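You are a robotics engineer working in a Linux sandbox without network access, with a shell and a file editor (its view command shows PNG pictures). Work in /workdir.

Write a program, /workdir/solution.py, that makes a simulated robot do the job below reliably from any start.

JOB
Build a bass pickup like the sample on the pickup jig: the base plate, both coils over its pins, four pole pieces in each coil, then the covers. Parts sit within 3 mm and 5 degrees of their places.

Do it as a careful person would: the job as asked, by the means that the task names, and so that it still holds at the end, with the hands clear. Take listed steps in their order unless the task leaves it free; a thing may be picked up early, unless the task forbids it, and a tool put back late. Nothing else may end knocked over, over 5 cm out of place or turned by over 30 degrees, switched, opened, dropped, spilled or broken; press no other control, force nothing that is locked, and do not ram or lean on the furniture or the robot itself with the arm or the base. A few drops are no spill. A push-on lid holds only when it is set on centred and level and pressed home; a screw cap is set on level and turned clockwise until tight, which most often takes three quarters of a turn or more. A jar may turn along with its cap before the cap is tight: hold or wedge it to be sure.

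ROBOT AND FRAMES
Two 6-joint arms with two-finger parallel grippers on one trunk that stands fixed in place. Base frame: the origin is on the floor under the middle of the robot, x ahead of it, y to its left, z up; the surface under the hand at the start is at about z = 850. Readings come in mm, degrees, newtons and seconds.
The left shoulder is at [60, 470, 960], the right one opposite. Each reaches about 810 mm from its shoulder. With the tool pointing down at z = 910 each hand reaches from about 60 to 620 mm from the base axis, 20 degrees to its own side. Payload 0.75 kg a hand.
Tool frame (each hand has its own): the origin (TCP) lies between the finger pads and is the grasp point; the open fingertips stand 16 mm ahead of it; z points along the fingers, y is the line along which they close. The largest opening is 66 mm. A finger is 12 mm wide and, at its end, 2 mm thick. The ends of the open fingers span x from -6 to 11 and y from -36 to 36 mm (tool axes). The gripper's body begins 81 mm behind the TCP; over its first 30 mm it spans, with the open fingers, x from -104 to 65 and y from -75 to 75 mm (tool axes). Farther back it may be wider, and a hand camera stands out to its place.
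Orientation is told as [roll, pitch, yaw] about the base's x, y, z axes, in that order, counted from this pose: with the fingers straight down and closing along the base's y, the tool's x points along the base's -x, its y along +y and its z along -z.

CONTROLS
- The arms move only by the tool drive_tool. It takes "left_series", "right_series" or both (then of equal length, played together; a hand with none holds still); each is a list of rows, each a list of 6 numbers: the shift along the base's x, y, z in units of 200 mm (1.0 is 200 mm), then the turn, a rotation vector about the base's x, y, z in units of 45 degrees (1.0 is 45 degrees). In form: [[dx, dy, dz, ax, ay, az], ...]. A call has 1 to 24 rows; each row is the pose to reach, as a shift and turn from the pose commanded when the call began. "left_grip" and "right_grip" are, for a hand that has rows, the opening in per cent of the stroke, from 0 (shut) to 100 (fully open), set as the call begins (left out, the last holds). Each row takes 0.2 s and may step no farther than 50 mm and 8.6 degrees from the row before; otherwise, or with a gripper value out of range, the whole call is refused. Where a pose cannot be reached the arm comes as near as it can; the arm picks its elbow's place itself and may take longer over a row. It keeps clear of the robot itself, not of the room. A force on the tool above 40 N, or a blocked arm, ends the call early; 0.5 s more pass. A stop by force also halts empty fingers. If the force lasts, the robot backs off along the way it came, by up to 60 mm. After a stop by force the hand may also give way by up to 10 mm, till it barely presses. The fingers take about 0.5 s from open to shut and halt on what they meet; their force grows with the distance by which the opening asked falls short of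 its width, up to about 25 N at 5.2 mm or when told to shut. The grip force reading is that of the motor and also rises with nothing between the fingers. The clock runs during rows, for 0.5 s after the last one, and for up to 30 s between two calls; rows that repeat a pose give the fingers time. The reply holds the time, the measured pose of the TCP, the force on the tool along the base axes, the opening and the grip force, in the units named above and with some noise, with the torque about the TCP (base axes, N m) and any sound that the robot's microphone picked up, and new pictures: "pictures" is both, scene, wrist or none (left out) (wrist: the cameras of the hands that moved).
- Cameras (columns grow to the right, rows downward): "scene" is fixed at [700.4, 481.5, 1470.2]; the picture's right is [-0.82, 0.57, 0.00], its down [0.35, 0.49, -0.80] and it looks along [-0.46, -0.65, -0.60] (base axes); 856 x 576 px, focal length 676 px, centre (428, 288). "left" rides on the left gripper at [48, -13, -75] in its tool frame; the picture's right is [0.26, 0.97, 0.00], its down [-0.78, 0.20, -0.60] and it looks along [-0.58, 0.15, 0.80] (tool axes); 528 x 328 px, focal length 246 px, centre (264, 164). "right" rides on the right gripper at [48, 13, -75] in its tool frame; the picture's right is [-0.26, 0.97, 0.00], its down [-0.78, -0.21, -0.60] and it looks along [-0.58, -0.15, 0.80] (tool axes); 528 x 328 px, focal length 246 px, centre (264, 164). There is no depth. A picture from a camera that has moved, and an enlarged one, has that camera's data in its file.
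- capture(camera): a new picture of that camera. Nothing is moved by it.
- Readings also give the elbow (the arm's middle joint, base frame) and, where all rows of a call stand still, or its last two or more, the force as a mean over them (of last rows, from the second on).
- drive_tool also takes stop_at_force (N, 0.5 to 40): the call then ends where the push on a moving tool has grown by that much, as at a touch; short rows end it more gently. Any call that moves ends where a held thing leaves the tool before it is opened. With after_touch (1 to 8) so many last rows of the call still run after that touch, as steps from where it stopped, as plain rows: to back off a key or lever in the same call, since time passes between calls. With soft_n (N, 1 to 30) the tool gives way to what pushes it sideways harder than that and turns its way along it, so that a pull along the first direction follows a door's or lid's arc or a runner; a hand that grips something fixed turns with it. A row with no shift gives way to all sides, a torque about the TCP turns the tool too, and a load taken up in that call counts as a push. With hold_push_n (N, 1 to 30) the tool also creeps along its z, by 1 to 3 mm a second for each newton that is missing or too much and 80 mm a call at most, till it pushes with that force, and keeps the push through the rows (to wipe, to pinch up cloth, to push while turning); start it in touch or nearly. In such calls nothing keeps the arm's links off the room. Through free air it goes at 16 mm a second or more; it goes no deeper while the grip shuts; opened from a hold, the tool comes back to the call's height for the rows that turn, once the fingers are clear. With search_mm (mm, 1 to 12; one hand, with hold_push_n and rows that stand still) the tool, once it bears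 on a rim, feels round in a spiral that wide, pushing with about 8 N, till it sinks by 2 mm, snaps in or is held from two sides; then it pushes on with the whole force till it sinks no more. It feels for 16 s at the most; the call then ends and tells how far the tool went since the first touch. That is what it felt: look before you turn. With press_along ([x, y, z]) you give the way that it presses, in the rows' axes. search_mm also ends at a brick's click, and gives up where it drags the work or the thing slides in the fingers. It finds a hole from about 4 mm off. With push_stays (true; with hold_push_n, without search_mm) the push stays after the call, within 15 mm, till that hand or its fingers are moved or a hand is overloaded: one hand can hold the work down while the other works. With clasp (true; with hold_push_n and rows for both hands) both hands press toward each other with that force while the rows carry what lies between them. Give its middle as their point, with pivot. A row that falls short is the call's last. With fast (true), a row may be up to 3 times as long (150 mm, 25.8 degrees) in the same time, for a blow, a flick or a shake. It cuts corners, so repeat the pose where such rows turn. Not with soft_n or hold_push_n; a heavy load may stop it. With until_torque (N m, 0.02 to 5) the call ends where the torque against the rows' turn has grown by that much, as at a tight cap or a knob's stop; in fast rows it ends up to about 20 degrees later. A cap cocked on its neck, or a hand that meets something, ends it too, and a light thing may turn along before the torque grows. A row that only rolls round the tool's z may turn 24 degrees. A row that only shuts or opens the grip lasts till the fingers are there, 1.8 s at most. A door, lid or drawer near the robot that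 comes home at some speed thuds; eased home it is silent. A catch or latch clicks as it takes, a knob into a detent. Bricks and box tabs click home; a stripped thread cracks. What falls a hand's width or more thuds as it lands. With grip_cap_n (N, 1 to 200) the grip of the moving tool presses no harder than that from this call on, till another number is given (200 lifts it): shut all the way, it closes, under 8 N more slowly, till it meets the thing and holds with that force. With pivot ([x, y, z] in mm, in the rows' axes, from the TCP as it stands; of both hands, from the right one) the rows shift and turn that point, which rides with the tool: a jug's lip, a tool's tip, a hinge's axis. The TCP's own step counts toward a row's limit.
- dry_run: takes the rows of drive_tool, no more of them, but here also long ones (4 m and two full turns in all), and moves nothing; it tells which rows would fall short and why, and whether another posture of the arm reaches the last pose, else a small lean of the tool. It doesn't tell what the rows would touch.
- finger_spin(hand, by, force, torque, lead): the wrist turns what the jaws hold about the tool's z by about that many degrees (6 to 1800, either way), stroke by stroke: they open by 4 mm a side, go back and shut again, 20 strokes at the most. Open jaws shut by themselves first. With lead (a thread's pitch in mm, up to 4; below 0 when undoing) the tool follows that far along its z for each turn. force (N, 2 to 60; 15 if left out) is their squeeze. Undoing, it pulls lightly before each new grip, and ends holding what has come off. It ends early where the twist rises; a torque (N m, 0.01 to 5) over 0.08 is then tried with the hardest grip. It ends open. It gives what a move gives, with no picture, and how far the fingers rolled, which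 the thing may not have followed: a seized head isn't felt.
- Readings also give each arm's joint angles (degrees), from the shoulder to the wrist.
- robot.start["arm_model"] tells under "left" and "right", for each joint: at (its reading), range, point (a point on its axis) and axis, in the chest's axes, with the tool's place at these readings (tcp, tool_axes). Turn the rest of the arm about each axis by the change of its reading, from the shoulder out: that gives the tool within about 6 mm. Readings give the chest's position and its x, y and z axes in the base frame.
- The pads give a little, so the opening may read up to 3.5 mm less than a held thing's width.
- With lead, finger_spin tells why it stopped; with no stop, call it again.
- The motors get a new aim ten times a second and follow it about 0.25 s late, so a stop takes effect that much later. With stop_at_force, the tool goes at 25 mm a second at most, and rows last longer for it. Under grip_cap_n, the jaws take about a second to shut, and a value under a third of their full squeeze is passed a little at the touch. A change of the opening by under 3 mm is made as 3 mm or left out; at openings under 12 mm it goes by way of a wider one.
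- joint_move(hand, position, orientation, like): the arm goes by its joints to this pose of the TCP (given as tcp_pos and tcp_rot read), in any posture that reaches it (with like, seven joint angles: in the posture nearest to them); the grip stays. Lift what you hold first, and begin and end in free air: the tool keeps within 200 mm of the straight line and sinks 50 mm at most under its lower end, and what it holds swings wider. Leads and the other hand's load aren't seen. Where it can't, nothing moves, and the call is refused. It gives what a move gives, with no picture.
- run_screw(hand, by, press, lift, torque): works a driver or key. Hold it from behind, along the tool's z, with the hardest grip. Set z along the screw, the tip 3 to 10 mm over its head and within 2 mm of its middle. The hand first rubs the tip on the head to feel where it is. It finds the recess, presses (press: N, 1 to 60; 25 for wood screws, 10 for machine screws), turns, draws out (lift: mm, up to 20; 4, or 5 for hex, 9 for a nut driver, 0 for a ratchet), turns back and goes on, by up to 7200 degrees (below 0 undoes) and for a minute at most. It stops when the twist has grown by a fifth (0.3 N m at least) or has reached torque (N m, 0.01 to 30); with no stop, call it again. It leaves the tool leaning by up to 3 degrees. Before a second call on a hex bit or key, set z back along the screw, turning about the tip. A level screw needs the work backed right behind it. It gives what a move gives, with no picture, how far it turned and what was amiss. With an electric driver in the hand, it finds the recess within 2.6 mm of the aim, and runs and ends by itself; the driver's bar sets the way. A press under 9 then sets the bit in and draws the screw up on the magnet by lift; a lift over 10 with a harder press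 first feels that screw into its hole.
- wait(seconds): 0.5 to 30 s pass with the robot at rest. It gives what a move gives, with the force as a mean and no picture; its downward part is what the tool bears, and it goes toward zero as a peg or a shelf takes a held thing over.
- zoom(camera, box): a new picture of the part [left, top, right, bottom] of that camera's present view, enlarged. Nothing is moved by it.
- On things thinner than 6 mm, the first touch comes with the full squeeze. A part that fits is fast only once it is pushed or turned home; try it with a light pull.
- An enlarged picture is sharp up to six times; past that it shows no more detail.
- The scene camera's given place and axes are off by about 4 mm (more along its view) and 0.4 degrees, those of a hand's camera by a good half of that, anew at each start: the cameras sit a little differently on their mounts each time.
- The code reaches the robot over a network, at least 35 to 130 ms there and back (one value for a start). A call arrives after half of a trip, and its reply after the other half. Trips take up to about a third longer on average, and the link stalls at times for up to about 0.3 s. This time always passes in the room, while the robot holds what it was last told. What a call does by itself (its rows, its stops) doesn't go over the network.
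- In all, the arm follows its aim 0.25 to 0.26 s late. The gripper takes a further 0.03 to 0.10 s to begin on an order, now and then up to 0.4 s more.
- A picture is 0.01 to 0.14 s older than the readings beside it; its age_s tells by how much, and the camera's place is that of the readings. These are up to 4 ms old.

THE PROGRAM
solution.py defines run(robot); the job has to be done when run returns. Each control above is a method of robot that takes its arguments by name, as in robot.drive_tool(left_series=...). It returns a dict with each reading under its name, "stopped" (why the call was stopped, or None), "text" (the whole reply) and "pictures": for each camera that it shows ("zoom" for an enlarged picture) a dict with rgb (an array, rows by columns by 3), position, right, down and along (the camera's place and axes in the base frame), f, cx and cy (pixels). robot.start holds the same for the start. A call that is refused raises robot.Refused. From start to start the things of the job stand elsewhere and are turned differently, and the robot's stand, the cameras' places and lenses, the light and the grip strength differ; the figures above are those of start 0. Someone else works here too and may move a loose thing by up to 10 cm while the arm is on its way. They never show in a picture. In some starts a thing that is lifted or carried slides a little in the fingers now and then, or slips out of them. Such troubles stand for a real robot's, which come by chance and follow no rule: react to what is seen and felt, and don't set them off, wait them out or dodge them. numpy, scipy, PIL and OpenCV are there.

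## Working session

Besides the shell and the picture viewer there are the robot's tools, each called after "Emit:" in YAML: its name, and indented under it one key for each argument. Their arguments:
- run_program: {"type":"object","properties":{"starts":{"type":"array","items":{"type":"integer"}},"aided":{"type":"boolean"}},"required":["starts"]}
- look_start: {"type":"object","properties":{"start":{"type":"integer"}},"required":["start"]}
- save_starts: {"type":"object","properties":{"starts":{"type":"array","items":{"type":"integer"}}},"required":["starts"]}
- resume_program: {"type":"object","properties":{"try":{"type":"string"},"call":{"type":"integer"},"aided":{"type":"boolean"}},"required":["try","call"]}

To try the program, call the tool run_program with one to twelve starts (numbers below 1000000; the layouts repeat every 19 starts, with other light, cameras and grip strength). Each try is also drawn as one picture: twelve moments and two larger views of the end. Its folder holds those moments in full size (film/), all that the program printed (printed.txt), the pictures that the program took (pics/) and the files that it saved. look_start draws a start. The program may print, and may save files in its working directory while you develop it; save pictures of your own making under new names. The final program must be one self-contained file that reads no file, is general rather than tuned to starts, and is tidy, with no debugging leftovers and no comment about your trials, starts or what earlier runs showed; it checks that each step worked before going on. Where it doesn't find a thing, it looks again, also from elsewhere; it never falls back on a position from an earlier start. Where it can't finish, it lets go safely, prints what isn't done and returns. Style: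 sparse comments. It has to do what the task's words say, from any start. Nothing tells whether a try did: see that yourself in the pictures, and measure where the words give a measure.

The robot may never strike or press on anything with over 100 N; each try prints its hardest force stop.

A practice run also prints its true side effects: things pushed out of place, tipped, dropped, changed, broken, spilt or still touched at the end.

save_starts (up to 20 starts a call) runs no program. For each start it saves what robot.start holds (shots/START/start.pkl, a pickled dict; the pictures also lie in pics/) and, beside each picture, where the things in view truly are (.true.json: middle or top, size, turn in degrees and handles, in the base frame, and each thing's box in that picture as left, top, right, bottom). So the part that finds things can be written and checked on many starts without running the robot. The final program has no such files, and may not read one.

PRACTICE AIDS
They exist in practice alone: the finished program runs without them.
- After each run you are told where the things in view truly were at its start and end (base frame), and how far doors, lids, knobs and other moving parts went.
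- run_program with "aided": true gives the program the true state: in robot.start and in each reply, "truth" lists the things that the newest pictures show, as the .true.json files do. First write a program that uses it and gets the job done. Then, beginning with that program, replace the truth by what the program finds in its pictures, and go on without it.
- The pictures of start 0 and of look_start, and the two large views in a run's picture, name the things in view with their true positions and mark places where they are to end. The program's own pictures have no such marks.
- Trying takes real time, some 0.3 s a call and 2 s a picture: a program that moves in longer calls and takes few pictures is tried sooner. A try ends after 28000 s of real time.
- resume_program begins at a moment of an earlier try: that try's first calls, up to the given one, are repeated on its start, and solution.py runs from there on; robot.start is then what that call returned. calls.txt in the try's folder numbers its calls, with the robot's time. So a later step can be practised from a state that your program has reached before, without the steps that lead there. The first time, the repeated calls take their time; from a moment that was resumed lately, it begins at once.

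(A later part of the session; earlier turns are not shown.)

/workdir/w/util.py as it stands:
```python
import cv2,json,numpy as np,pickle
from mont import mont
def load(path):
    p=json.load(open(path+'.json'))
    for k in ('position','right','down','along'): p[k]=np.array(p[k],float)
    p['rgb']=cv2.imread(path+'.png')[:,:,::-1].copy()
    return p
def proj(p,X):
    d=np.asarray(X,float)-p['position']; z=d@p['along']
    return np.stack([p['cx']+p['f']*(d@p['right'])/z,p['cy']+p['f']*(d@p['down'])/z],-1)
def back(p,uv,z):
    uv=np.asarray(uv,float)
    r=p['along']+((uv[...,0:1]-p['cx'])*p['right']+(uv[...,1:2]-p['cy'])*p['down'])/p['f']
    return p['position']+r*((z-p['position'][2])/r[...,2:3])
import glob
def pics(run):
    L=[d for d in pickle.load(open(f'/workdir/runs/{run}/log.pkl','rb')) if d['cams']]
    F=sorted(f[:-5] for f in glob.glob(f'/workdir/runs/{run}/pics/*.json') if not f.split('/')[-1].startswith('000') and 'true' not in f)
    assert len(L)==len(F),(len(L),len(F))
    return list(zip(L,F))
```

```bash
cd /workdir; cat src/e_arm.py src/z_dbg.py
```

```text
# ---------------------------------------------------------------- arms
# The hand's frame has the tool's axes and its origin midway between the fingertips.

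DOWN = np.diag([-1.0, 1.0, -1.0])
TIP = pose(p=(2.9, 0, 16.2))
UPPER_ARM, FOREARM, HAND = np.array([59.55, 0, 300]), 300.0, 199.7
REACH = 593.0
STROKE = 66.0
CARRY = TABLE + 62


def finger_section(width, back):
    """Inner and outer corners of the finger on the +y side, so far behind its tip."""
    xs, ys = (-5 - 0.341 * back, 5 + 0.194 * back), (width / 2 + 0.09 * back, width / 2 + 1.6 + 0.442 * back)
    return np.array([(x, y, -back) for x in xs for y in ys])


def finger_edges(width):
    rows = []
    for side in SIDES:
        (rear, _, front, outer), (rear_up, _, _, outer_up) = (finger_section(width, b) * [1, side, 1] for b in (0, 25))
        rows += [line(outer, outer_up, 20), line(front, rear, 10), line(rear, rear_up, 20)]
    return np.vstack(rows)


def hand_points(width):
    sections = [finger_section(width, back) for back in (0, 4, 9, 15, 24, 36, 50)]
    fingers = np.vstack(sections + [(s[:2] + s[2:]) / 2 for s in sections])
    body = [(x, y, -97) for x in np.linspace(-107, 62, 7) for y in (0, 38, 75)]
    return np.vstack([np.vstack([fingers, body]) * [1, side, 1] for side in SIDES])


class Arm:
    def __init__(self, robot, world, side):
        self.robot, self.world, self.side = robot, world, side
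        start = robot.start
        self.shoulder = np.add(start['chest position'], start['arm_model'][side]['point'][1])
        self.eye = inv(TIP) @ inv(self.tool_reading(start)) @ camera_of(start['pictures'][side])
        self.calibrated = False
        # Joint offsets, sag under weight, the hand's mounting, and what changes from place to place.
        self.errors = np.zeros(21)
        self.wander = spread(0.35, 0.35, 0.35, 0.15, 0.15, 0.15)
        cov = np.diag(np.square(np.r_[[1.8 * DEG] * 6, [0.6 * DEG] * 3, [0.7] * 3, [0.25 * DEG] * 3, [0] * 6]))
        cov[15:, 15:] = self.wander
        world.add(self, cov)
        # How far the command has to lead each joint, when it turns backward and forward.
        self.lead = np.array([[-0.16, -1.6, -0.9, -0.15, -0.22, -0.16], [0.15, -0.17, 0.0, 0.15, 0.2, 0.16]]) * DEG
        self.held, self.grasp = None, None
        self.q = self.joints(self.tool_reading(start))
        self.width = start[side + '_grip_width']

    def tool_reading(self, reply):
        R = Rotation.from_euler('xyz', reply[self.side + '_tcp_rot'], degrees=True).as_matrix()
        return pose(R @ DOWN, reply[self.side + '_tcp_pos'])

    def chain(self, q):
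        """The tool's pose, and a point and the direction of each joint's axis."""
        frames = list(itertools.accumulate(
            (turn(np.eye(3)[axis] * angle) for axis, angle in zip((2, 1, 1, 2, 1, 2), q)), np.matmul))
        elbow = self.shoulder + frames[1] @ UPPER_ARM
        wrist = elbow + frames[2][:, 2] * FOREARM
        axes = np.array([R[:, axis] for R, axis in zip(frames, (2, 1, 1, 2, 1, 2))])
        return pose(frames[5], wrist + frames[5][:, 2] * HAND), np.array([self.shoulder] * 2 + [elbow] + [wrist] * 3), axes

    def joints(self, tool):
        w = tool[:3, 3] - tool[:3, 2] * HAND - self.shoulder
        upper, span, bend = norm(UPPER_ARM), norm(w), np.arctan2(UPPER_ARM[0], UPPER_ARM[2])
        heading = np.arctan2(w[1], w[0])
        lift = np.arccos(np.clip((upper ** 2 + span ** 2 - FOREARM ** 2) / (2 * upper * span), -1, 1))
        shoulder = np.arctan2(norm(w[:2]), w[2]) - lift - bend
        elbow = np.arccos(np.clip((span ** 2 - upper ** 2 - FOREARM ** 2) / (2 * upper * FOREARM), -1, 1)) + bend
        R = (turn(UP * heading) @ turn([0, shoulder + elbow, 0])).T @ tool[:3, :3]
        return np.array([heading, shoulder, elbow, np.arctan2(R[1, 2], R[0, 2]),
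                         np.arccos(np.clip(R[2, 2], -1, 1)), np.arctan2(R[2, 1], -R[2, 0])])

    def loads(self, q):
        """Rough weight moments on shoulder, elbow and wrist, as a map from sag terms to joints."""
        tool, points, axes = self.chain(q)
        hand = (points[3] + tool[:3, 3]) / 2
        moments = np.zeros((6, 3))
        for k, (joint, centre) in enumerate(((1, (points[2] + points[3] + hand) / 3), (2, hand), (4, hand))):
            moments[joint, k] = np.cross(centre - points[joint], -UP) @ axes[joint] / (350 if k < 2 else 200)
        return moments

    def mounting(self):
        return TIP @ twist(self.errors[9:15] + self.errors[15:])

    @property
    def hand(self):
        return self.chain(self.q + self.errors[:6] + self.loads(self.q) @ self.errors[6:9])[0] @ self.mounting()

    def camera(self):
        loads = self.loads(self.q)
        tool, points, axes = self.chain(self.q + self.errors[:6] + loads @ self.errors[6:9])
        hand, swings = tool @ self.mounting(), np.hstack([np.cross(points, axes), axes]).T
        return hand @ self.eye, np.hstack([swings, swings @ loads, adjoint(hand), adjoint(hand)])

    def nudge(self, step):
        self.errors += step

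    def wrist(self, hand):
        return hand[:3, 3] - hand[:3, :3] @ (TIP[:3, 3] + UP * HAND) - self.shoulder

    def solve(self, hand):
        """The joint readings at which the hand truly has this pose."""
        q = self.joints(hand @ inv(self.mounting()))
        return q - self.errors[:6] - self.loads(q) @ self.errors[6:9]

    def reaches(self, hand):
        if not 200 < norm(self.wrist(hand)) < REACH:
            return False
        q = self.joints(hand @ inv(TIP)) / DEG
        return -95 < q[1] < 65 and q[2] < 165 and abs(q[3]) < 100 and 15 < q[4] < 120 and abs(q[5]) < 165

    def drawn_in(self, hand):
        w = self.wrist(hand)
        excess = norm(w[:2]) - np.sqrt(max((REACH + 2) ** 2 - w[2] ** 2, 0))
        return pose(p=np.r_[unit(w[:2]) * -max(excess, 0), 0]) @ hand

    def read(self, reply):
        q = self.joints(self.tool_reading(reply))
        change = untwist(inv(self.chain(self.q)[0]) @ self.chain(q)[0])
        kept = 0.985 * np.exp(-norm(change[:3]) / 150 - norm(change[3:]))
        self.q, self.width = q, reply[self.side + '_grip_width']
        states, P = self.slot[15:], self.world.P
        self.errors[15:] *= kept
        P[states] *= kept
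        P[:, states] *= kept
        P[np.ix_(states, states)] += (1 - kept ** 2) * self.wander
        return reply

    def move(self, hand):
        """One move, with each joint led by as much as its friction holds it back."""
        before, goal = self.q, self.solve(hand)
        way = np.clip((goal - before) / (0.05 * DEG), -1, 1)
        command = goal + self.lead.mean(0) + way * (self.lead[1] - self.lead[0]) / 2
        tool = self.chain(command)[0]
        like = np.insert(command / DEG * ([-1, 1, 1, -1, 1, -1] if self.side == 'left' else 1), 2, 0)
        try:
            reply = self.robot.joint_move(
                hand=self.side, position=tool[:3, 3].tolist(), like=like.tolist(),
                orientation=Rotation.from_matrix(tool[:3, :3] @ DOWN).as_euler('xyz', degrees=True).tolist())
        except self.robot.Refused as refusal:
            raise Mishap(f'the {self.side} arm cannot go there: {refusal}') from None
        self.read(reply)
        if np.abs(self.q - goal)[:3].max() < 0.5 * DEG:
            for j in np.flatnonzero((np.abs(self.q - before) > 0.3 * DEG) & (np.abs(goal - before) < 12 * DEG)):
                if (self.q[j] - before[j]) * way[j] > 0:
                    self.lead[int(way[j] > 0), j] += (0.4 if j < 3 else 0.15) * (
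                        command[j] - self.q[j] - self.lead[int(way[j] > 0), j])
        return reply

    def settle(self, hand, within=0.5, tries=3):
        for _ in range(tries):
            self.move(hand)
            miss = self.hand[:3, 3] - hand[:3, 3]
            if norm(miss[:2]) < within and abs(miss[2]) < 2.5 * within:
                break

    def rise(self, dz):
        """Straight up; the first move only takes up the play in the joints."""
        hand = self.hand
        self.move(raised(hand, 0.6))
        for height in ([12.0] if dz > 20 else []) + [dz]:
            self.move(self.drawn_in(raised(hand, height)))

    def lowest(self, hand):
        points = hand_points(self.width)
        if self.held:
            points = np.vstack([points, apply(inv(self.grasp), self.held.shape.corners)])
        return apply(hand, points)[:, 2].min()

    def travel(self, hand):
        """Up to a safe height, across to above the pose, and down to it."""
        if norm(hand[:2, 3] - self.hand[:2, 3]) > 15 or norm(untwist(inv(hand) @ self.hand)[3:]) > 12 * DEG:
            if self.lowest(self.hand) < CARRY - 8:
                self.move(self.drawn_in(raised(self.hand, CARRY - self.lowest(self.hand))))
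            above = self.drawn_in(raised(hand, max(0, CARRY - self.lowest(hand))))
            self.cross(above, min(self.lowest(above), self.lowest(self.hand)) - 6)
        self.move(self.drawn_in(hand))

    def cross(self, hand, floor, depth=0):
        halfway = self.chain((self.joints(self.hand @ inv(TIP)) + self.joints(hand @ inv(TIP))) / 2)[0] @ TIP
        if self.lowest(halfway) < floor and depth < 2:
            self.cross(self.drawn_in(raised(halfway, floor + 8 - self.lowest(halfway))), floor, depth + 1)
            self.cross(hand, floor, depth + 1)
        else:
            self.move(hand)

    def park(self, ahead=190.0, outward=0.0):
        hand = pose(DOWN, self.shoulder + [ahead, outward * np.sign(self.shoulder[1]), 110])
        if norm(hand[:3, 3] - self.hand[:3, 3]) > 40:
            self.travel(hand)

    def grip(self, width):
        orders = {self.side + '_series': [[0.0] * 6], self.side + '_grip': float(np.clip(100 * width / STROKE, 0, 100))}
        self.read(self.robot.drive_tool(**orders))
        return self.width

    def look(self, points=None, margin=0.0):
        """A picture from the hand's camera, enlarged to the given points with a margin in mm."""
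        self.read(self.robot.wait(seconds=0.5))
        shot = self.robot.start['pictures'][self.side]
        whole = Picture.of(shot, self)
        zoom = 1.0
        if points is not None:
            X = apply(inv(self.camera()[0]), points)
            uv, pad = whole.pixels(X), margin * whole.f / np.median(X[:, 2])
            low, high = np.maximum(uv.min(0) - pad, 0), np.minimum(uv.max(0) + pad, whole.size)
            zoom = min(5.0, *(whole.size / np.maximum(high - low, 1)))
        if zoom < 1.25:
            picture = Picture.of(self.robot.capture(camera=self.side)['pictures'][self.side], self)
        else:
            size = whole.size / zoom
            corner = np.clip((low + high - size) / 2, 0, whole.size - size)
            box = [int(v) for v in (*corner, *(corner + size))]
            picture = Picture.of(self.robot.zoom(camera=self.side, box=box)['pictures']['zoom'], self)
        if self.calibrated:
            picture.mask = self.finger_mask(picture)
        return picture

    def finger_mask(self, picture):
        mask = np.zeros(picture.mask.shape, np.uint8)
        wedge = np.vstack([finger_section(self.width, back) for back in (0, 62)])
        root = np.array(list(itertools.product((-26, 17), (self.width / 2 + 6, self.width / 2 + 36), (-40, -66))))
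        for side, solid in itertools.product(SIDES, (wedge, root)):
            uv = picture.pixels(apply(inv(self.eye), solid * [1, side, 1]))
            cv2.fillConvexPoly(mask, cv2.convexHull(np.int32(np.clip(uv, -2e4, 2e4).round())), 1)
        return cv2.dilate(mask, np.ones((2 * int(2 + picture.f / 300) + 1,) * 2, np.uint8)) > 0

    def find_fingers(self):
        """Measures where the camera sits on the hand, from the outline of the open fingers."""
        edges = finger_edges(self.grip(STROKE))
        picture = self.look(apply(self.hand, edges[:, :3]), 4)
        fit = locate(picture, inv(self.eye), spread(2.5, 2.5, 2.5, 0.25, 0.25, 0.25), lambda M: edges, 0.6)
        if fit.quality > 0.45:
            self.eye, self.calibrated = inv(fit.M), True
        return self.calibrated


# ======== development logging (not part of the final program)
import pickle, time, traceback
np.set_printoptions(precision=2, suppress=True, linewidth=220)
_plain_run = run
_S = dict(n=0, t=0.0, log=[], lines=[], pic=None, truth=None)
def P(*a):
    _S['lines'].append('[%d %.0fs] ' % (_S['n'], _S['t']) + ' '.join(str(x) for x in a))
class _Spy:
    def __init__(s, robot):
        s._r = robot; s.start = robot.start; s.Refused = robot.Refused
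        _S['log'].append(('start', {}, s._strip(robot.start)))
    def _strip(s, r):
        d = {k: v for k, v in r.items() if k not in ('pictures', 'text')}
        d['cams'] = {k: {a: b for a, b in v.items() if a != 'rgb'} for k, v in (r.get('pictures') or {}).items()}
        return d
    def __getattr__(s, name):
        def call(**kw):
            try: r = getattr(s._r, name)(**kw)
            except s.Refused as e:
                _S['log'].append((name, kw, dict(refused=str(e)))); P('REFUSED', name, kw, e); raise
            _S['n'] += 1; _S['t'] = r.get('t', _S['t']) or _S['t']
            _S['log'].append((name, kw, s._strip(r)))
            if r.get('stopped'): P('STOPPED', name, r['stopped'])
            for l in r.get('text', '').split('\n'):
                if 'sound' in l.lower() or 'heard' in l.lower(): P('SOUND', l)
            if r.get('truth'): _S['truth'] = r['truth']
            return r
        return call
def _wrap(cls, name, before=None, after=None):
    f = getattr(cls, name) if isinstance(cls, type) else cls[name]
    def g(*a, **k):
        if before: before(*a, **k)
        r = f(*a, **k)
        if after: after(r, *a, **k)
        return r
    if isinstance(cls, type): setattr(cls, name, g)
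    else: cls[name] = g
def _fmt(T): return '%s yaw %.1f tilt %.1f' % (T[:3, 3].round(1), yaw_of(T) / DEG, np.arccos(min(1, abs(T[2, 2]))) / DEG)
def _flush():
    if _S['pic'] is not None and _S.get('draw', True): cv2.imwrite('v%04d.jpg' % _S['pic'][0], _S['pic'][1], [1, 88])
    _S['pic'] = None
def _newpic(p, *a, **k):
    _flush(); im = p.rgb[:, :, ::-1].copy(); k = 2 if im.shape[1] < 1000 else 1
    edge = cv2.morphologyEx(p.mask.astype(np.uint8), cv2.MORPH_GRADIENT, np.ones((2, 2), np.uint8)) > 0; im[edge] = (255, 128, 0)
    _S['pic'] = [_S['n'], cv2.resize(im, None, fx=k, fy=k, interpolation=cv2.INTER_CUBIC), p, k]
def _overlay(fit, picture, prior, S, outline, step):
    _S['fit'] = fit
    if _S['pic'] is None or picture.f != _S['pic'][2].f or fit.H is None: return
    n, im, p, k = _S['pic']
    if k == 1 and fit.quality < 0.3: return
    _, uv, _ = p.project(fit.M, outline(fit.M))
    for u in uv[picture.shows(uv)]:
        cv2.circle(im, tuple(int(v) for v in ((u + .5) * k - .5) * 16), 20, (0, 255, 0) if fit.quality > 0.3 else (0, 0, 255), -1, cv2.LINE_AA, 4)
_wrap(Arm, 'look', after=_newpic); _wrap(Scene, 'panorama', after=_newpic); _wrap(globals(), 'locate', after=_overlay)
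def _matched(fit, w, picture, thing, slack=0.0):
    if fit.seen:
        c, M, J = w.predict(picture.source, thing); x = untwist(inv(M) @ fit.M)
        P('   match', thing.kind + ('+' if np.any(slack) else ''), 'q %.2f n %d chi %.0f' % (fit.quality, fit.seen, fit.surprise), x[:3].round(1), (x[3:] / DEG).round(1))
_wrap(World, 'match', after=_matched)
_wrap(Arm, 'find_fingers', after=lambda r, a: P('fingers', a.side, r, 'q %.2f' % _S['fit'].quality, a.eye[:3, 3]))
_wrap(Arm, 'move', after=lambda r, a, h: P('      move', a.side[0], h[:3, 3].round(1), 'miss', (a.hand - h)[:3, 3].round(1), 'F', r[a.side + '_force'], 'w', a.width))
_wrap(Arm, 'grip', after=lambda r, a, w: P('    grip', a.side[0], w, '->', r))
def _errs(a): e = a.errors; return '%s off %s sag %s mount %s %s' % (a.side, e[:6] / DEG, e[6:9] / DEG, e[9:12], e[12:15] / DEG)
_wrap(Job, 'calibrate', after=lambda r, j, a, l: P('calibrated', _errs(a)))
_wrap(Job, 'survey', after=lambda r, j, *a, **k: [P('known', t.kind, _fmt(t.T), '%.2f' % getattr(t, 'merit', 0)) for t in j.world.things if not t.placed])
_wrap(Job, 'route', after=lambda r, j, t, g: P('ROUTE', t.kind, _fmt(t.T), 'cost %.1f' % r[0], r[2].side, 'goal' if r[3] is g else 'spot', r[3].T[:3, 3].round(0)))
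_wrap(Job, 'pick', after=lambda r, j, a, t, g: P('picked', _fmt(a.grasp)))
_wrap(Job, 'in_hand', before=lambda j, a, p: _S.update(g=a.grasp), after=lambda r, j, a, p: P('   in hand q %.2f' % _S['fit'].quality, _fmt(a.grasp), 'change', (a.grasp - _S['g'])[:3, 3].round(1)))
_wrap(Job, 'place', after=lambda t, j, a, g: P('PLACED' if t.placed else 'SET DOWN', t.kind, np.round(g.miss(t.T), 2)))
_wrap(Job, '__init__', after=lambda r, j, *a: _S.update(job=j))
_wrap(Mishap, '__init__', before=lambda m, *a: P('MISHAP', *a))
def run(robot):
    t0 = time.process_time()
    try: _plain_run(_Spy(robot))
    except Exception: P(traceback.format_exc()); print(traceback.format_exc()[-600:])
    for a in _S['job'].arms: P('end', _errs(a))
    P('cpu %.0f' % (time.process_time() - t0)); _flush()
    open('trace.txt', 'w').write('\n'.join(_S['lines']) + '\n'); pickle.dump(_S['log'], open('log.pkl', 'wb'))
```

```bash
cd /workdir; cat src/f_job.py
```

```text
# ---------------------------------------------------------------- grasps

# Width between the pads, and where the fingertips go in the thing's frame.
GRIPS = {'plate': (34.0, [(24, -17, 0.2), (34, -17, 0.2)]), 'coil': (24.0, [(0, 0, 5.0)]),
         'cover': (30.0, [(0, 0, 6.5)]), 'pole': (8.0, [(0, 0, 11.5)])}
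# How far a part goes over or into what takes it.
ENTRY = {'plate': 9.0, 'coil': 6.0, 'cover': 14.0, 'pole': 14.0}
HALF_TURN = [np.eye(4), flat(0, 0, 0, np.pi)]
ALL_ROUND = [flat(0, 0, 0, yaw) for yaw in np.arange(0, 2 * np.pi, np.pi / 12)]
UPSIDE_DOWN = pose(turn([np.pi, 0, 0]), 19 * UP)
SLIDE = spread(2.5, 0.1, 2.5, 0.3, 6, 0.3)


def grasps(kind, lying=False):
    """Poses of the hand in the thing's frame, each with its cost."""
    for (rank, point), lean in itertools.product(
            enumerate(GRIPS[kind][1]), (-48, -42, 42, 48) if lying else (0, -6, 6, -12, 12, -18, 18, -24, 24, -30, 30)):
        R = turn([0, lean * DEG, 0]) @ DOWN
        lift = 5 * abs(np.sin(lean * DEG)) if kind == 'plate' else 0.0
        for flip in HALF_TURN[:1 + (kind == 'plate')]:
            yield pose(p=np.add(point, UP * lift)) @ flip @ pose(R), abs(lean) / 6 + 0.7 * rank


def twins(kind, T):
    """The poses that are the same as T for a thing of this kind."""
    if kind != 'pole':
        return [T @ S for S in HALF_TURN]
    ends = [T, T @ UPSIDE_DOWN]
    if abs(T[2, 2]) < 0.7:
        level = unit(np.cross(UP, T[:3, 2]))
        return [pose(np.stack([np.cross(s * level, E[:3, 2]), s * level, E[:3, 2]], 1), E[:3, 3]) for E in ends for s in SIDES]
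    return [ends[int(T[2, 2] < 0)] @ S for S in ALL_ROUND]


class Goal:
    """Where a part has to go: on a parent thing, or on a free spot of the table."""

    def __init__(self, kind, local, parent=None):
        self.kind, self.local, self.parent = kind, local, parent

    @property
    def T(self):
        return self.local if self.parent is None else self.parent.T @ self.local

    def options(self):
        return [self.T @ S for S in (ALL_ROUND if self.kind == 'pole' and self.parent is None else HALF_TURN)]

    def miss(self, T):
        """Sideways and upward offset in mm and the angle in degrees of a pose from the goal."""
        x = min((untwist(inv(self.T @ S) @ T) for S in HALF_TURN), key=lambda x: norm(x[3:]))
        angle = np.arccos(np.clip(T[:3, 2] @ self.T[:3, 2], -1, 1)) if self.kind == 'pole' else norm(x[3:])
        return norm(x[:2]), x[2], angle / DEG


class Job:
    def __init__(self, robot):
        self.robot, self.world = robot, World()
        self.scene = Scene(robot, self.world)
        self.arms = [Arm(robot, self.world, side) for side in ('right', 'left')]
        self.false_spots = []
        self.table = None

    # ------------------------------------------------------------ planning

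    def strain(self, arm, hand, width, ignore):
        """The cost of having the hand at a pose; infinite if it cannot be there."""
        if not (arm.reaches(hand) and arm.reaches(raised(hand, 30))):
            return np.inf
        points = apply(hand, hand_points(width))
        gap = self.world.clearance(points, ignore)
        if gap < 0.5 or points[:, 2].min() < TABLE - 0.5 or points[-21:, 2].min() < TABLE + 8:
            return np.inf
        return 12 / (gap + 0.5) + 0.1 * abs(arm.joints(hand)[5]) + 3 * abs(hand[2, 1]) + max(0, norm(arm.wrist(hand)) - 570) / 15

    def best_stance(self, arm, options, grasp, width, ignore):
        return min((self.strain(arm, T @ grasp, width, ignore), k) for k, T in enumerate(options))

    def carriers(self, thing, goal):
        """What the fingers may come close to because the part rests on it."""
        under = [t for t in self.world.things if thing.kind == 'plate' and t.kind == 'rest']
        return [thing] + under + ([goal.parent] if thing.kind == 'pole' and goal else [])

    def plan(self, arm, thing, goal):
        """The cheapest grasp with which this arm can take the thing to the goal."""
        width, best = GRIPS[thing.kind][0], (np.inf, None, None, None)
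        sources, targets = twins(thing.kind, thing.T), goal.options()
        for grasp, cost in sorted(grasps(thing.kind, abs(thing.T[2, 2]) < 0.7), key=lambda g: g[1]):
            if cost > best[0]:
                break
            cost += self.best_stance(arm, targets, grasp, width + 5, self.carriers(thing, goal))[0]
            for play, penalty in ((12, 0), (6, 1.5)) if cost < best[0] else ():
                strain, k = self.best_stance(arm, sources, grasp, width + play, self.carriers(thing, None))
                if cost + strain + penalty < best[0]:
                    best = cost + strain + penalty, grasp, sources[k], width + play
        return best

    def free_spots(self, thing, arms):
        """Places on the table with room for the thing, best first for the given arms."""
        frame, low, high = self.table
        room = norm(thing.shape.size[:2]) / 2 + 12
        grid = apply(frame, ground_grid((low[0] + room, high[0] - room, low[1] + room, high[1] - room), 2, 8).reshape(-1, 3))
        gap = np.min([t.distance(grid) for t in self.world.things if t is not thing], axis=0)
        cost = 150 / np.maximum(gap - room + 8, 1) + norm(grid - frame[:3, 3], axis=1) / 60
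        for arm in arms:
            cost += np.maximum(0, norm((grid - arm.shoulder)[:, :2], axis=1) - 540) / 10
        for spot in self.false_spots:
            cost[norm((grid - spot)[:, :2], axis=1) < 20] = np.inf
        return [Goal(thing.kind, flat(*grid[k, :2], TABLE, yaw_of(frame)))
                for k in np.argsort(cost) if gap[k] > room and np.isfinite(cost[k])]

    def route(self, thing, goal):
        """The arm and goal of the next move: straight to the goal, or to where the other arm gets at it."""
        routes = [(self.plan(arm, thing, goal)[0], k, arm, goal) for k, arm in enumerate(self.arms)]
        if min(routes)[0] > 5.5:
            lying = abs(thing.T[2, 2]) < 0.7
            pairs = itertools.product(self.arms, repeat=2) if lying else itertools.permutations(self.arms)
            for first, second in pairs:
                for spot in self.free_spots(thing, (first, second))[:1]:
                    cost = 1 + self.plan(first, thing, spot)[0]
                    if np.isfinite(cost):
                        where, thing.T = thing.T, spot.T
                        cost += self.plan(second, thing, goal)[0]
                        thing.T = where
                    routes.append((cost, len(routes), first, spot))
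        return min(routes)

    # ------------------------------------------------------------ looking

    def survey(self, kinds, area=BENCH):
        for arm in self.arms:
            arm.park()
        picture = self.scene.panorama(area)
        for kind in kinds:
            detect(self.world, picture, kind, area, least=0.33 if kind in ('pole', 'sample') else 0.42, avoid=self.false_spots)
        return picture

    def viewpoint(self, arm, point, yaw, distance):
        """A pose of the hand whose camera has the point above the fingertips in its picture."""
        outward = unit(np.r_[(point - arm.shoulder)[:2], 0])
        for lean in range(0, 50, 5):
            R = turn(np.cross(outward, UP) * lean * DEG + 1e-9) @ turn(UP * yaw) @ DOWN
            hand = pose(R, point - R @ (arm.eye[:3, 3] + distance * unit([-0.36, -0.1 * np.sign(arm.eye[1, 3]), 1])))
            if arm.reaches(hand):
                return hand
        return None

    def landmarks(self, picture, skip=()):
        """Learns from the larger things in the picture; tells which were seen."""
        order = [t for kind in COUNTS for t in self.world.of_kind(kind) if kind not in ('pole', 'sample')]
        return [t for t in order if t not in skip and norm(t.T[:3, 3] - picture.source.hand[:3, 3]) < 190
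                and self.world.see(picture, t)]

    def calibrate(self, arm, landmark):
        toward = np.arctan2(*(landmark.T[:2, 3] - arm.shoulder[:2])[::-1])
        seen = 0
        for turned, distance, shift in ((0, 190, 0), (-80, 175, 30), (80, 175, -30), (20, 215, 50), (-30, 180, -50)):
            hand = self.viewpoint(arm, apply(landmark.T, [shift, 0, 12]), toward + turned * DEG, distance)
            if hand is not None and seen < 3:
                arm.travel(raised(hand, max(0, TABLE + 85 - arm.lowest(hand))))
                if arm.calibrated or arm.find_fingers():
                    picture = arm.look()
                    if self.world.see(picture, landmark, spread(3, 3, 0, 0, 0, 1)):
                        self.landmarks(picture, [landmark])
                        seen += 1
        if not seen:
            raise Mishap(f'the {arm.side} camera does not find the {landmark.kind}')

    def inspect(self, arm, thing, slack, margin):
        points = apply(thing.T, thing.shape.corners)
        return self.world.see(arm.look(points, margin), thing, slack)

    def in_hand(self, arm, picture):
        """Measures how the thing sits in the fingers, and masks it in the picture."""
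        thing = arm.held
        frame = adjoint(pose(arm.grasp[:3, :3], thing.shape.size * UP * 0 + arm.grasp[:3, 3]))
        tight = spread(0.4, 0.25, 0.4, 0.5, 1.0, 0.5)
        M = inv(arm.eye) @ inv(arm.grasp)
        fits = [locate(picture, M, frame @ S @ frame.T, lambda at: self.world.outline(thing, None, at), 0.5)
                for S in (tight, tight + SLIDE)]
        fit = fits[int(fits[1].quality > fits[0].quality + 0.04)]
        if fit.quality < 0.2:
            raise Mishap(f'the {thing.kind} is not to be seen in the fingers')
        arm.grasp = inv(arm.eye @ fit.M)
        if thing.kind == 'pole':
            arm.grasp = flat(0, 0, 0, np.pi / 2 - np.arctan2(arm.grasp[1, 1], arm.grasp[0, 1])) @ arm.grasp
        mask = picture.mask.astype(np.uint8)
        for low, high in zip(thing.shape.low, thing.shape.high):
            box = np.array(list(itertools.product(*zip(low - 0.4, high + 0.4))))
            cv2.fillConvexPoly(mask, cv2.convexHull(np.int32(picture.pixels(apply(fit.M, box)).round())), 1)
        return Picture(picture.rgb, picture.f, picture.centre, arm, mask > 0)

    # ------------------------------------------------------------ handling

    def check_hold(self, arm):
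        if abs(arm.width - GRIPS[arm.held.kind][0] + 1) > 3:
            kind, arm.held = arm.held.kind, None
            raise Mishap(f'the {kind} is not in the fingers')

    def pick(self, arm, thing, goal):
        _, grasp, source, opening = self.plan(arm, thing, goal)
        local = inv(thing.T) @ source
        depth = apply(source, thing.shape.corners)[:, 2].max() - (source @ grasp)[2, 3]
        slack = spread(6, 6, 0, 0, 0, 8)
        for height, margin in ((36, 22), (9, 7)):
            arm.travel(raised(thing.T @ local @ grasp, depth + height))
            if abs(arm.width - opening) > 2:
                arm.grip(opening)
            if not self.inspect(arm, thing, slack, margin):
                self.world.remove(thing)
                raise Mishap(f'the {thing.kind} is not where it was')
        arm.settle(raised(thing.T @ local @ grasp, depth + 2), 0.8, 2)
        arm.settle(thing.T @ local @ grasp, 0.7, 2)
        arm.grip(0)
        arm.held, arm.grasp = thing, inv(thing.T @ local) @ arm.hand
        arm.grasp[1, 3] = grasp[1, 3]
        self.world.remove(thing)
        self.check_hold(arm)
        arm.rise(26)
        self.check_hold(arm)

    def aim(self, arm, goal):
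        width = GRIPS[goal.kind][0] + 5
        strain, k = self.best_stance(arm, goal.options(), arm.grasp, width, self.carriers(arm.held, goal))
        if not np.isfinite(strain):
            raise Mishap(f'the {goal.kind} cannot be set down the way it is held')
        return inv(goal.T) @ goal.options()[k]

    def sight(self, arm, goal):
        """One picture of the held part and of what it goes on."""
        self.check_hold(arm)
        thing = arm.held
        points = np.vstack([apply(arm.hand @ inv(arm.grasp), thing.shape.corners)]
                           + ([apply(goal.parent.T, goal.parent.shape.corners)] if goal.parent else []))
        picture = self.in_hand(arm, arm.look(points if goal.parent or thing.kind == 'pole' else None, 6))
        return self.landmarks(picture)

    def place(self, arm, goal):
        thing, local = arm.held, self.aim(arm, goal)
        entry = ENTRY[goal.kind] if goal.parent else 0.0

        def hand_at(height):
            return raised(goal.T @ local @ arm.grasp, height)

        arm.travel(hand_at(entry + 16))
        self.sight(arm, goal)
        seat = max(0.0, entry - inv(arm.grasp @ inv(arm.grasp))[2, 3] * 0 - arm.grasp[2, 3] + 1.5) if goal.kind == 'pole' else 0.0
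        for _ in range(4):
            arm.move(hand_at(entry + 7))
            arm.settle(hand_at(entry + 3.5), 0.5, 2)
            if goal.parent:
                self.sight(arm, goal)
                if norm((hand_at(0) - arm.hand)[:2, 3]) > 0.45:
                    arm.settle(hand_at(entry + 2), 0.4, 4)
                arm.move(hand_at(max(seat, entry - 3)))
            arm.move(hand_at(seat - 1.5))
            self.check_hold(arm)
            if arm.hand[2, 3] - hand_at(seat)[2, 3] < 2.5:
                break
            arm.rise(hand_at(entry + 10)[2, 3] - arm.hand[2, 3])
            self.sight(arm, goal)
        else:
            raise Mishap(f'the {goal.kind} does not go home')
        arm.move(raised(arm.hand, -0.3))
        arm.grip(GRIPS[goal.kind][0] + 7)
        arm.held, thing.T = None, goal.T @ local
        self.world.add(thing, RESTING + (spread(0.4, 0.4, 0, 0, 0, 0.4) if goal.parent else spread(1, 1, 0, 0, 0, 2)))
        arm.rise(24)
        if not self.inspect(arm, thing, spread(1, 1, 3, 3, 3, 1), 8):
            self.world.remove(thing)
            raise Mishap(f'the {goal.kind} is not where it was put')
        aside, above, angle = goal.miss(thing.T)
        thing.placed = goal.parent is not None and aside < 1.8 and abs(above) < 1.8 and angle < 3.5
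        return thing

    def fill(self, goal):
        for _ in range(8):
            try:
                loose = [t for t in self.world.of_kind(goal.kind) if not t.placed]
                if not loose:
                    self.survey([goal.kind])
                    continue
                thing = min(loose, key=lambda t: norm(t.T[:3, 3] - goal.T[:3, 3]))
                cost, _, arm, stop = self.route(thing, goal)
                if not np.isfinite(cost):
                    raise Mishap(f'the {goal.kind} is out of reach')
                for other in self.arms:
                    if other is not arm:
                        other.park()
                self.pick(arm, thing, stop)
                if self.place(arm, stop).placed:
                    return thing
            except Mishap as mishap:
                print('Trying again:', mishap)
                for arm in self.arms:
                    if arm.held:
                        raise
        raise Mishap(f'gave up on a {goal.kind}')

    def build(self):
        world = self.world
        self.survey(COUNTS)
        jig, = world.of_kind('jig')
        frame = flat(*jig.T[:2, 3], TABLE, yaw_of(jig.T))
        corners = np.vstack([apply(inv(frame) @ t.T, t.shape.corners) for t in world.things])
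        self.table = frame, corners.min(0) - 8, corners.max(0) + 8
        right, left = self.arms
        self.calibrate(left, (world.of_kind('plate') + world.of_kind('holder'))[0])
        left.park()
        self.calibrate(right, jig)
        plate = self.fill(Goal('plate', flat(0, 0, 20), jig))
        coils = [self.fill(Goal('coil', flat(30 * s, -17 * s, 3), plate)) for s in SIDES]
        for coil, x in itertools.product(coils, BORES):
            self.fill(Goal('pole', flat(x, 0, 0), coil))
        for coil in coils:
            self.fill(Goal('cover', np.eye(4), coil))
        for arm in self.arms:
            arm.park()


def run(robot):
    try:
        Job(robot).build()
    except Mishap as mishap:
        print('Not finished:', mishap)
```

View /workdir/start0/pics/000_scene.png

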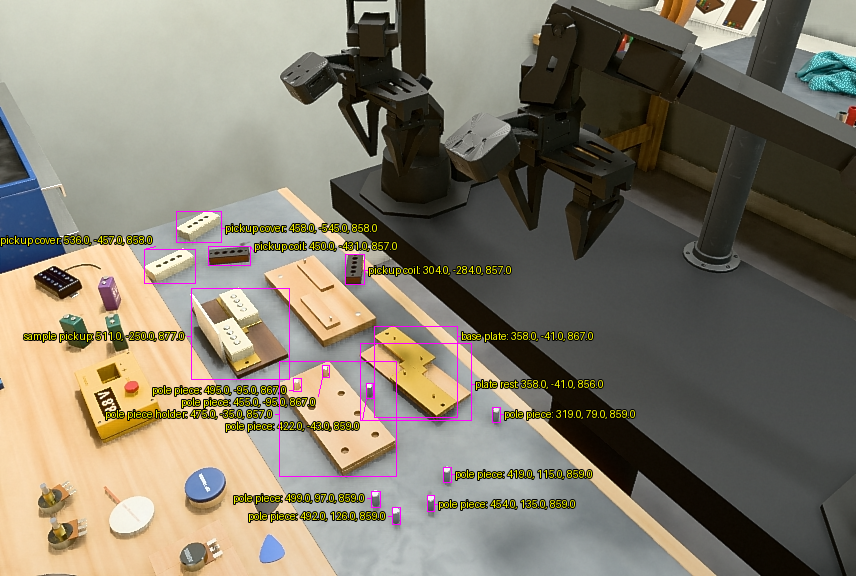

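```bash
cd /workdir; cat w/t3.py w/lib.py w/st.py w/mont.py w/t6.py; ls runs | tr '\n' ' '; python3 -c "
import json
d=json.load(open('shots/0/pics/000_scene.true.json'))
print(json.dumps(d)[:3500])"
```

```text
from lib import *
from st import truth
from util import load
import time,glob
NM={'plate':'base plate','coil':'pickup coil','cover':'pickup cover','holder':'pole piece holder','jig':'sample pickup','sample':'sample pickup','pole':'pole piece','rest':'plate rest'}
class R:
    def __init__(s,run):
        s.F=[load(f[:-5]) for f in sorted(glob.glob(f'/workdir/runs/{run}/pics/0[01]*.json')) if 'true' not in f and '/000' not in f]
        s.start={'pictures':{'scene':s.F[0]}}
    def capture(s,camera): return {'pictures':{'scene':s.F[0]}}
    def zoom(s,camera,box):
        p=s.F[0]; c=[(p['cx']-box[0])*3,(p['cy']-box[1])*3]
        z=min(s.F[1:],key=lambda z:abs(z['cx']-c[0])+abs(z['cy']-c[1]))
        if abs(z['cx']-c[0])+abs(z['cy']-c[1])>20:
            z=dict(p,rgb=cv2.resize(p['rgb'][box[1]:box[3],box[0]:box[2]],None,fx=3,fy=3,interpolation=cv2.INTER_CUBIC),f=3*p['f'],cx=c[0],cy=c[1])
        return {'pictures':{'zoom':z}}
def show(w,pic,tr,k):
    o=[]
    for th in w.of_kind(k):
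        d=min((np.array(t['centre'][:2])-[128*(k=='jig'),0]-th.middle[:2] for t in tr if t['name']==NM[k]),key=norm)
        o.append('%s%.2f%s'%('' if norm(d)<16 else '(FALSE %d,%d,%d)'%tuple(th.middle),th.merit,'' if abs(th.T[2,2])>.99 else 'L'))
    return k+' '+' '.join(o)
if __name__=='__main__':
  for s in map(int,sys.argv[1:]):
    r=R(f'008_start{s}'); w=World(); sc=Scene(r,w); t0=time.time(); pic=sc.panorama(BENCH); tr=truth(s); o=[]
    for k in list(COUNTS)[:-1]: detect(w,pic,k,least=0.3); o.append(show(w,pic,tr,k))
    t1=time.time(); COUNTS['pole']=12; detect(w,pic,'pole',least=0.0); t2=time.time()
    print(s,'%.0f %.0f'%(t1-t0,t2-t1),*o,'\n   ',show(w,pic,tr,'pole'))
    for t in w.of_kind('pole'):
        if t.merit<0.33 or min(norm(np.array(x['centre'][:2])-t.middle[:2]) for x in tr if x['name']=='pole piece')>16: w.remove(t)
    if 1:
        COUNTS['pole']=11; detect(w,pic,'pole',lying=True,least=0.0); print('    %.0f'%(time.time()-t2),show(w,pic,tr,'pole'))
    COUNTS['pole']=8
import glob,sys
for f in sorted(glob.glob('/workdir/src/[a-y]_*.py')): exec(compile(open(f).read(),f,'exec'))
np.set_printoptions(precision=2,suppress=True,linewidth=200)
def campose(p):
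    u,_,vt=np.linalg.svd(np.stack([p['right'],p['down'],p['along']],1)); return pose(u@vt,p['position'])
from util import *
import glob,re
def stitched(run):
    F=sorted(f[:-5] for f in glob.glob(f'/workdir/runs/{run}/pics/0[01]*.json') if 'true' not in f and '/000' not in f)
    p=load(F[0]); K=3; H,W=p['rgb'].shape[:2]
    big=cv2.resize(p['rgb'],None,fx=K,fy=K,interpolation=cv2.INTER_CUBIC)
    for f in F[1:]:
        z=load(f); s=K*p['f']/z['f']
        A=np.array([[s,0,K*p['cx']-.5-s*(z['cx']-.5)],[0,s,K*p['cy']-.5-s*(z['cy']-.5)]])
        cv2.warpAffine(z['rgb'],A,(W*K,H*K),big,cv2.INTER_CUBIC,cv2.BORDER_TRANSPARENT)
    return dict(p,rgb=big,f=K*p['f'],cx=K*p['cx'],cy=K*p['cy'])
def truth(s): 
    T={}
    for c in ('scene','left','right'):
        for t in json.load(open(f'/workdir/shots/{s}/pics/000_{c}.true.json'))['things']: T[(t['name'],tuple(np.round(t['centre']).astype(int)))]=t
    return list(T.values())
if __name__=='__main__':
    ims=[]
    for s in (0,1,3,4,5,7,8,12):
        p=stitched(f'008_start{s}')
        for t in [t for t in truth(s) if t['name']=='pole piece']:
            u,v=proj(p,t['centre']).astype(int); ims.append(cv2.resize(cv2.getRectSubPix(p['rgb'][:,:,::-1].copy(),(100,100),(int(u),int(v))),None,fx=1.6,fy=1.6,interpolation=cv2.INTER_CUBIC))
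        t=[t for t in truth(s) if t['name']=='sample pickup'][0];u,v=proj(p,t['centre']).astype(int); ims.append(cv2.resize(cv2.getRectSubPix(p['rgb'][:,:,::-1].copy(),(560,560),(int(u),int(v))),(160,160),interpolation=cv2.INTER_AREA))
    mont(ims,'m0.png',9)
import cv2,numpy as np,sys
def mont(files,out,cols=2,scale=1.0,labels=None):
    ims=[cv2.imread(f) if isinstance(f,str) else f for f in files]
    ims=[cv2.resize(i,None,fx=scale,fy=scale,interpolation=cv2.INTER_AREA if scale<1 else cv2.INTER_CUBIC) for i in ims]
    h=max(i.shape[0] for i in ims);w=max(i.shape[1] for i in ims)
    rows=(len(ims)+cols-1)//cols
    M=np.zeros((rows*h,cols*w,3),np.uint8)
    for k,i in enumerate(ims):
        i=i.copy()
        if labels: cv2.putText(i,str(labels[k]),(5,20),0,0.6,(0,0,255),2)
        M[k//cols*h:k//cols*h+i.shape[0],k%cols*w:k%cols*w+i.shape[1]]=i
    cv2.imwrite(out,M)
from lib import *
from st import truth
import pickle,time
NM={'base plate':'plate','pickup coil':'coil','pickup cover':'cover','pole piece holder':'holder','sample pickup':'sample','pole piece':'pole','plate rest':'rest'}
class R: pass
for s in map(int,sys.argv[1:]):
    r=R(); r.start=pickle.load(open(f'../shots/{s}/start.pkl','rb')); j=Job(r); w=j.world; t0=time.time()
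    for t in truth(s):
        if t['name'] not in NM: continue
        k=NM[t['name']]; c=t['centre']; T=flat(c[0],c[1],863 if k=='plate' else 858 if k=='pole' and c[2]>862 else 850,t['yaw']*DEG)
        if k=='pole' and c[2]<856: T=flat(c[0],c[1],854,135*DEG)@pose(turn([0,np.pi/2,0]))@pose(p=-9.5*UP)
        w.add(Thing(k,T),RESTING)
        if k=='sample': jig=w.add(Thing('jig',flat(c[0]-128,c[1],850,np.pi/2)),RESTING)
    frame=flat(*jig.T[:2,3],TABLE,yaw_of(jig.T)); corners=np.vstack([apply(inv(frame)@t.T,t.shape.corners) for t in w.things]); j.table=frame,corners.min(0)-8,corners.max(0)+8
    o=[]
    def fill(goal):
        for _ in range(3):
            th=min([t for t in w.of_kind(goal.kind) if not t.placed],key=lambda t:norm(t.T[:3,3]-goal.T[:3,3]))
            c,_,arm,stop=j.route(th,goal)
            if not np.isfinite(c): o.append('FAIL %s %s'%(th.kind,th.T[:3,3])); break
            g=j.plan(arm,th,stop); o.append('%s%d/%.0f%s%s'%(arm.side[0],round(np.arccos(-g[1][2,2])/DEG),g[0],'t' if g[3]<GRIPS[th.kind][0]+7 else '','' if stop is goal else '>(%d,%d)'%tuple(stop.T[:2,3])))
            th.T=stop.T
            if stop is goal: break
        th.T=goal.T; th.placed=True; return th
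    plate=fill(Goal('plate',flat(0,0,20),jig)); o.append('|')
    coils=[fill(Goal('coil',flat(30*s_,-17*s_,3),plate)) for s_ in SIDES]; o.append('|')
    for coil,x in itertools.product(coils,BORES): fill(Goal('pole',flat(x,0,0),coil))
    o.append('|')
    for coil in coils: fill(Goal('cover',np.eye(4),coil))
    print(s,'%.0fs'%(time.time()-t0),*o)
002_start8 003_start0 003_start3 004_start10 004_start12 004_start4 004_start6 004_start7 005_start0 005_start9 006_start0 007_start0 007_start9 008_start0 008_start1 008_start12 008_start2 008_start3 008_start4 008_start5 008_start6 008_start7 008_start8 {"time_s": 0.0, "things": [{"name": "base plate", "centre": [358.0, -41.0, 867.0], "size": [161.0, 68.0, 9.0], "yaw": -83.0, "tilt": 0, "foot_top_z": [863.0, 872.0], "box": [374, 326, 457, 417]}, {"name": "pickup coil", "centre": [304.0, -284.0, 857.0], "size": [62.0, 24.0, 14.0], "yaw": 56.0, "tilt": 0, "foot_top_z": [850.0, 864.0], "box": [345, 254, 364, 284]}, {"name": "pickup cover", "centre": [458.0, -545.0, 858.0], "size": [68.0, 30.0, 17.0], "yaw": -158.0, "tilt": 0, "foot_top_z": [850.0, 867.0], "box": [176, 211, 221, 242]}, {"name": "pole piece", "centre": [419.0, 115.0, 859.0], "size": [8.0, 8.0, 19.0], "yaw": -102.0, "tilt": 0, "foot_top_z": [850.0, 869.0], "box": [443, 467, 451, 482]}, {"name": "pole piece", "centre": [499.0, 97.0, 859.0], "size": [8.0, 8.0, 19.0], "yaw": -14.0, "tilt": 0, "foot_top_z": [850.0, 869.0], "box": [371, 491, 380, 507]}, {"name": "pole piece", "centre": [422.0, -43.0, 859.0], "size": [8.0, 8.0, 19.0], "yaw": -103.0, "tilt": 0, "foot_top_z": [850.0, 869.0], "box": [366, 383, 373, 398]}, {"name": "pole piece", "centre": [455.0, -95.0, 867.0], "size": [8.0, 8.0, 19.0], "yaw": -90.0, "tilt": 0, "foot_top_z": [858.0, 877.0], "box": [322,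 365, 329, 377]}, {"name": "pickup coil", "centre": [450.0, -431.0, 857.0], "size": [62.0, 24.0, 14.0], "yaw": -26.0, "tilt": 0, "foot_top_z": [850.0, 864.0], "box": [208, 246, 250, 265]}, {"name": "pickup cover", "centre": [536.0, -457.0, 858.0], "size": [68.0, 30.0, 17.0], "yaw": -167.0, "tilt": 0, "foot_top_z": [850.0, 867.0], "box": [144, 249, 195, 283]}, {"name": "pole piece", "centre": [319.0, 79.0, 859.0], "size": [8.0, 8.0, 19.0], "yaw": 73.0, "tilt": 0, "foot_top_z": [850.0, 869.0], "box": [492, 407, 500, 422]}, {"name": "pole piece", "centre": [454.0, 135.0, 859.0], "size": [8.0, 8.0, 19.0], "yaw": -10.0, "tilt": 0, "foot_top_z": [850.0, 869.0], "box": [427, 495, 434, 511]}, {"name": "pole piece", "centre": [492.0, 126.0, 859.0], "size": [8.0, 8.0, 19.0], "yaw": 106.0, "tilt": 0, "foot_top_z": [850.0, 869.0], "box": [392, 507, 400, 524]}, {"name": "pole piece", "centre": [495.0, -95.0, 867.0], "size": [8.0, 8.0, 19.0], "yaw": -90.0, "tilt": 0, "foot_top_z": [858.0, 877.0], "box": [293, 378, 301, 391]}, {"name": "plate rest", "centre": [358.0, -41.0, 856.0], "size": [150.0, 60.0, 13.0], "yaw": -83.0, "tilt": 0, "foot_top_z": [850.0, 863.0], "box": [360, 343, 471, 420]}, {"name": "pole piece holder", "centre": [475.0, -35.0, 857.0], "size": [160.0, 70.0, 14.0], "yaw": -90.0, "tilt": 0, "foot_top_z": [850.0, 864.0], "box": [279, 361, 396, 476]}, {"name": "sample pickup", "centre": [511.0, -250.0, 877.0], "size": [170.0, 75.0, 55.0], "yaw": -90.0, "tilt": 0, "foot_top_z": [850.0, 905.0], "box": [191, 288, 289, 379]}]}
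```

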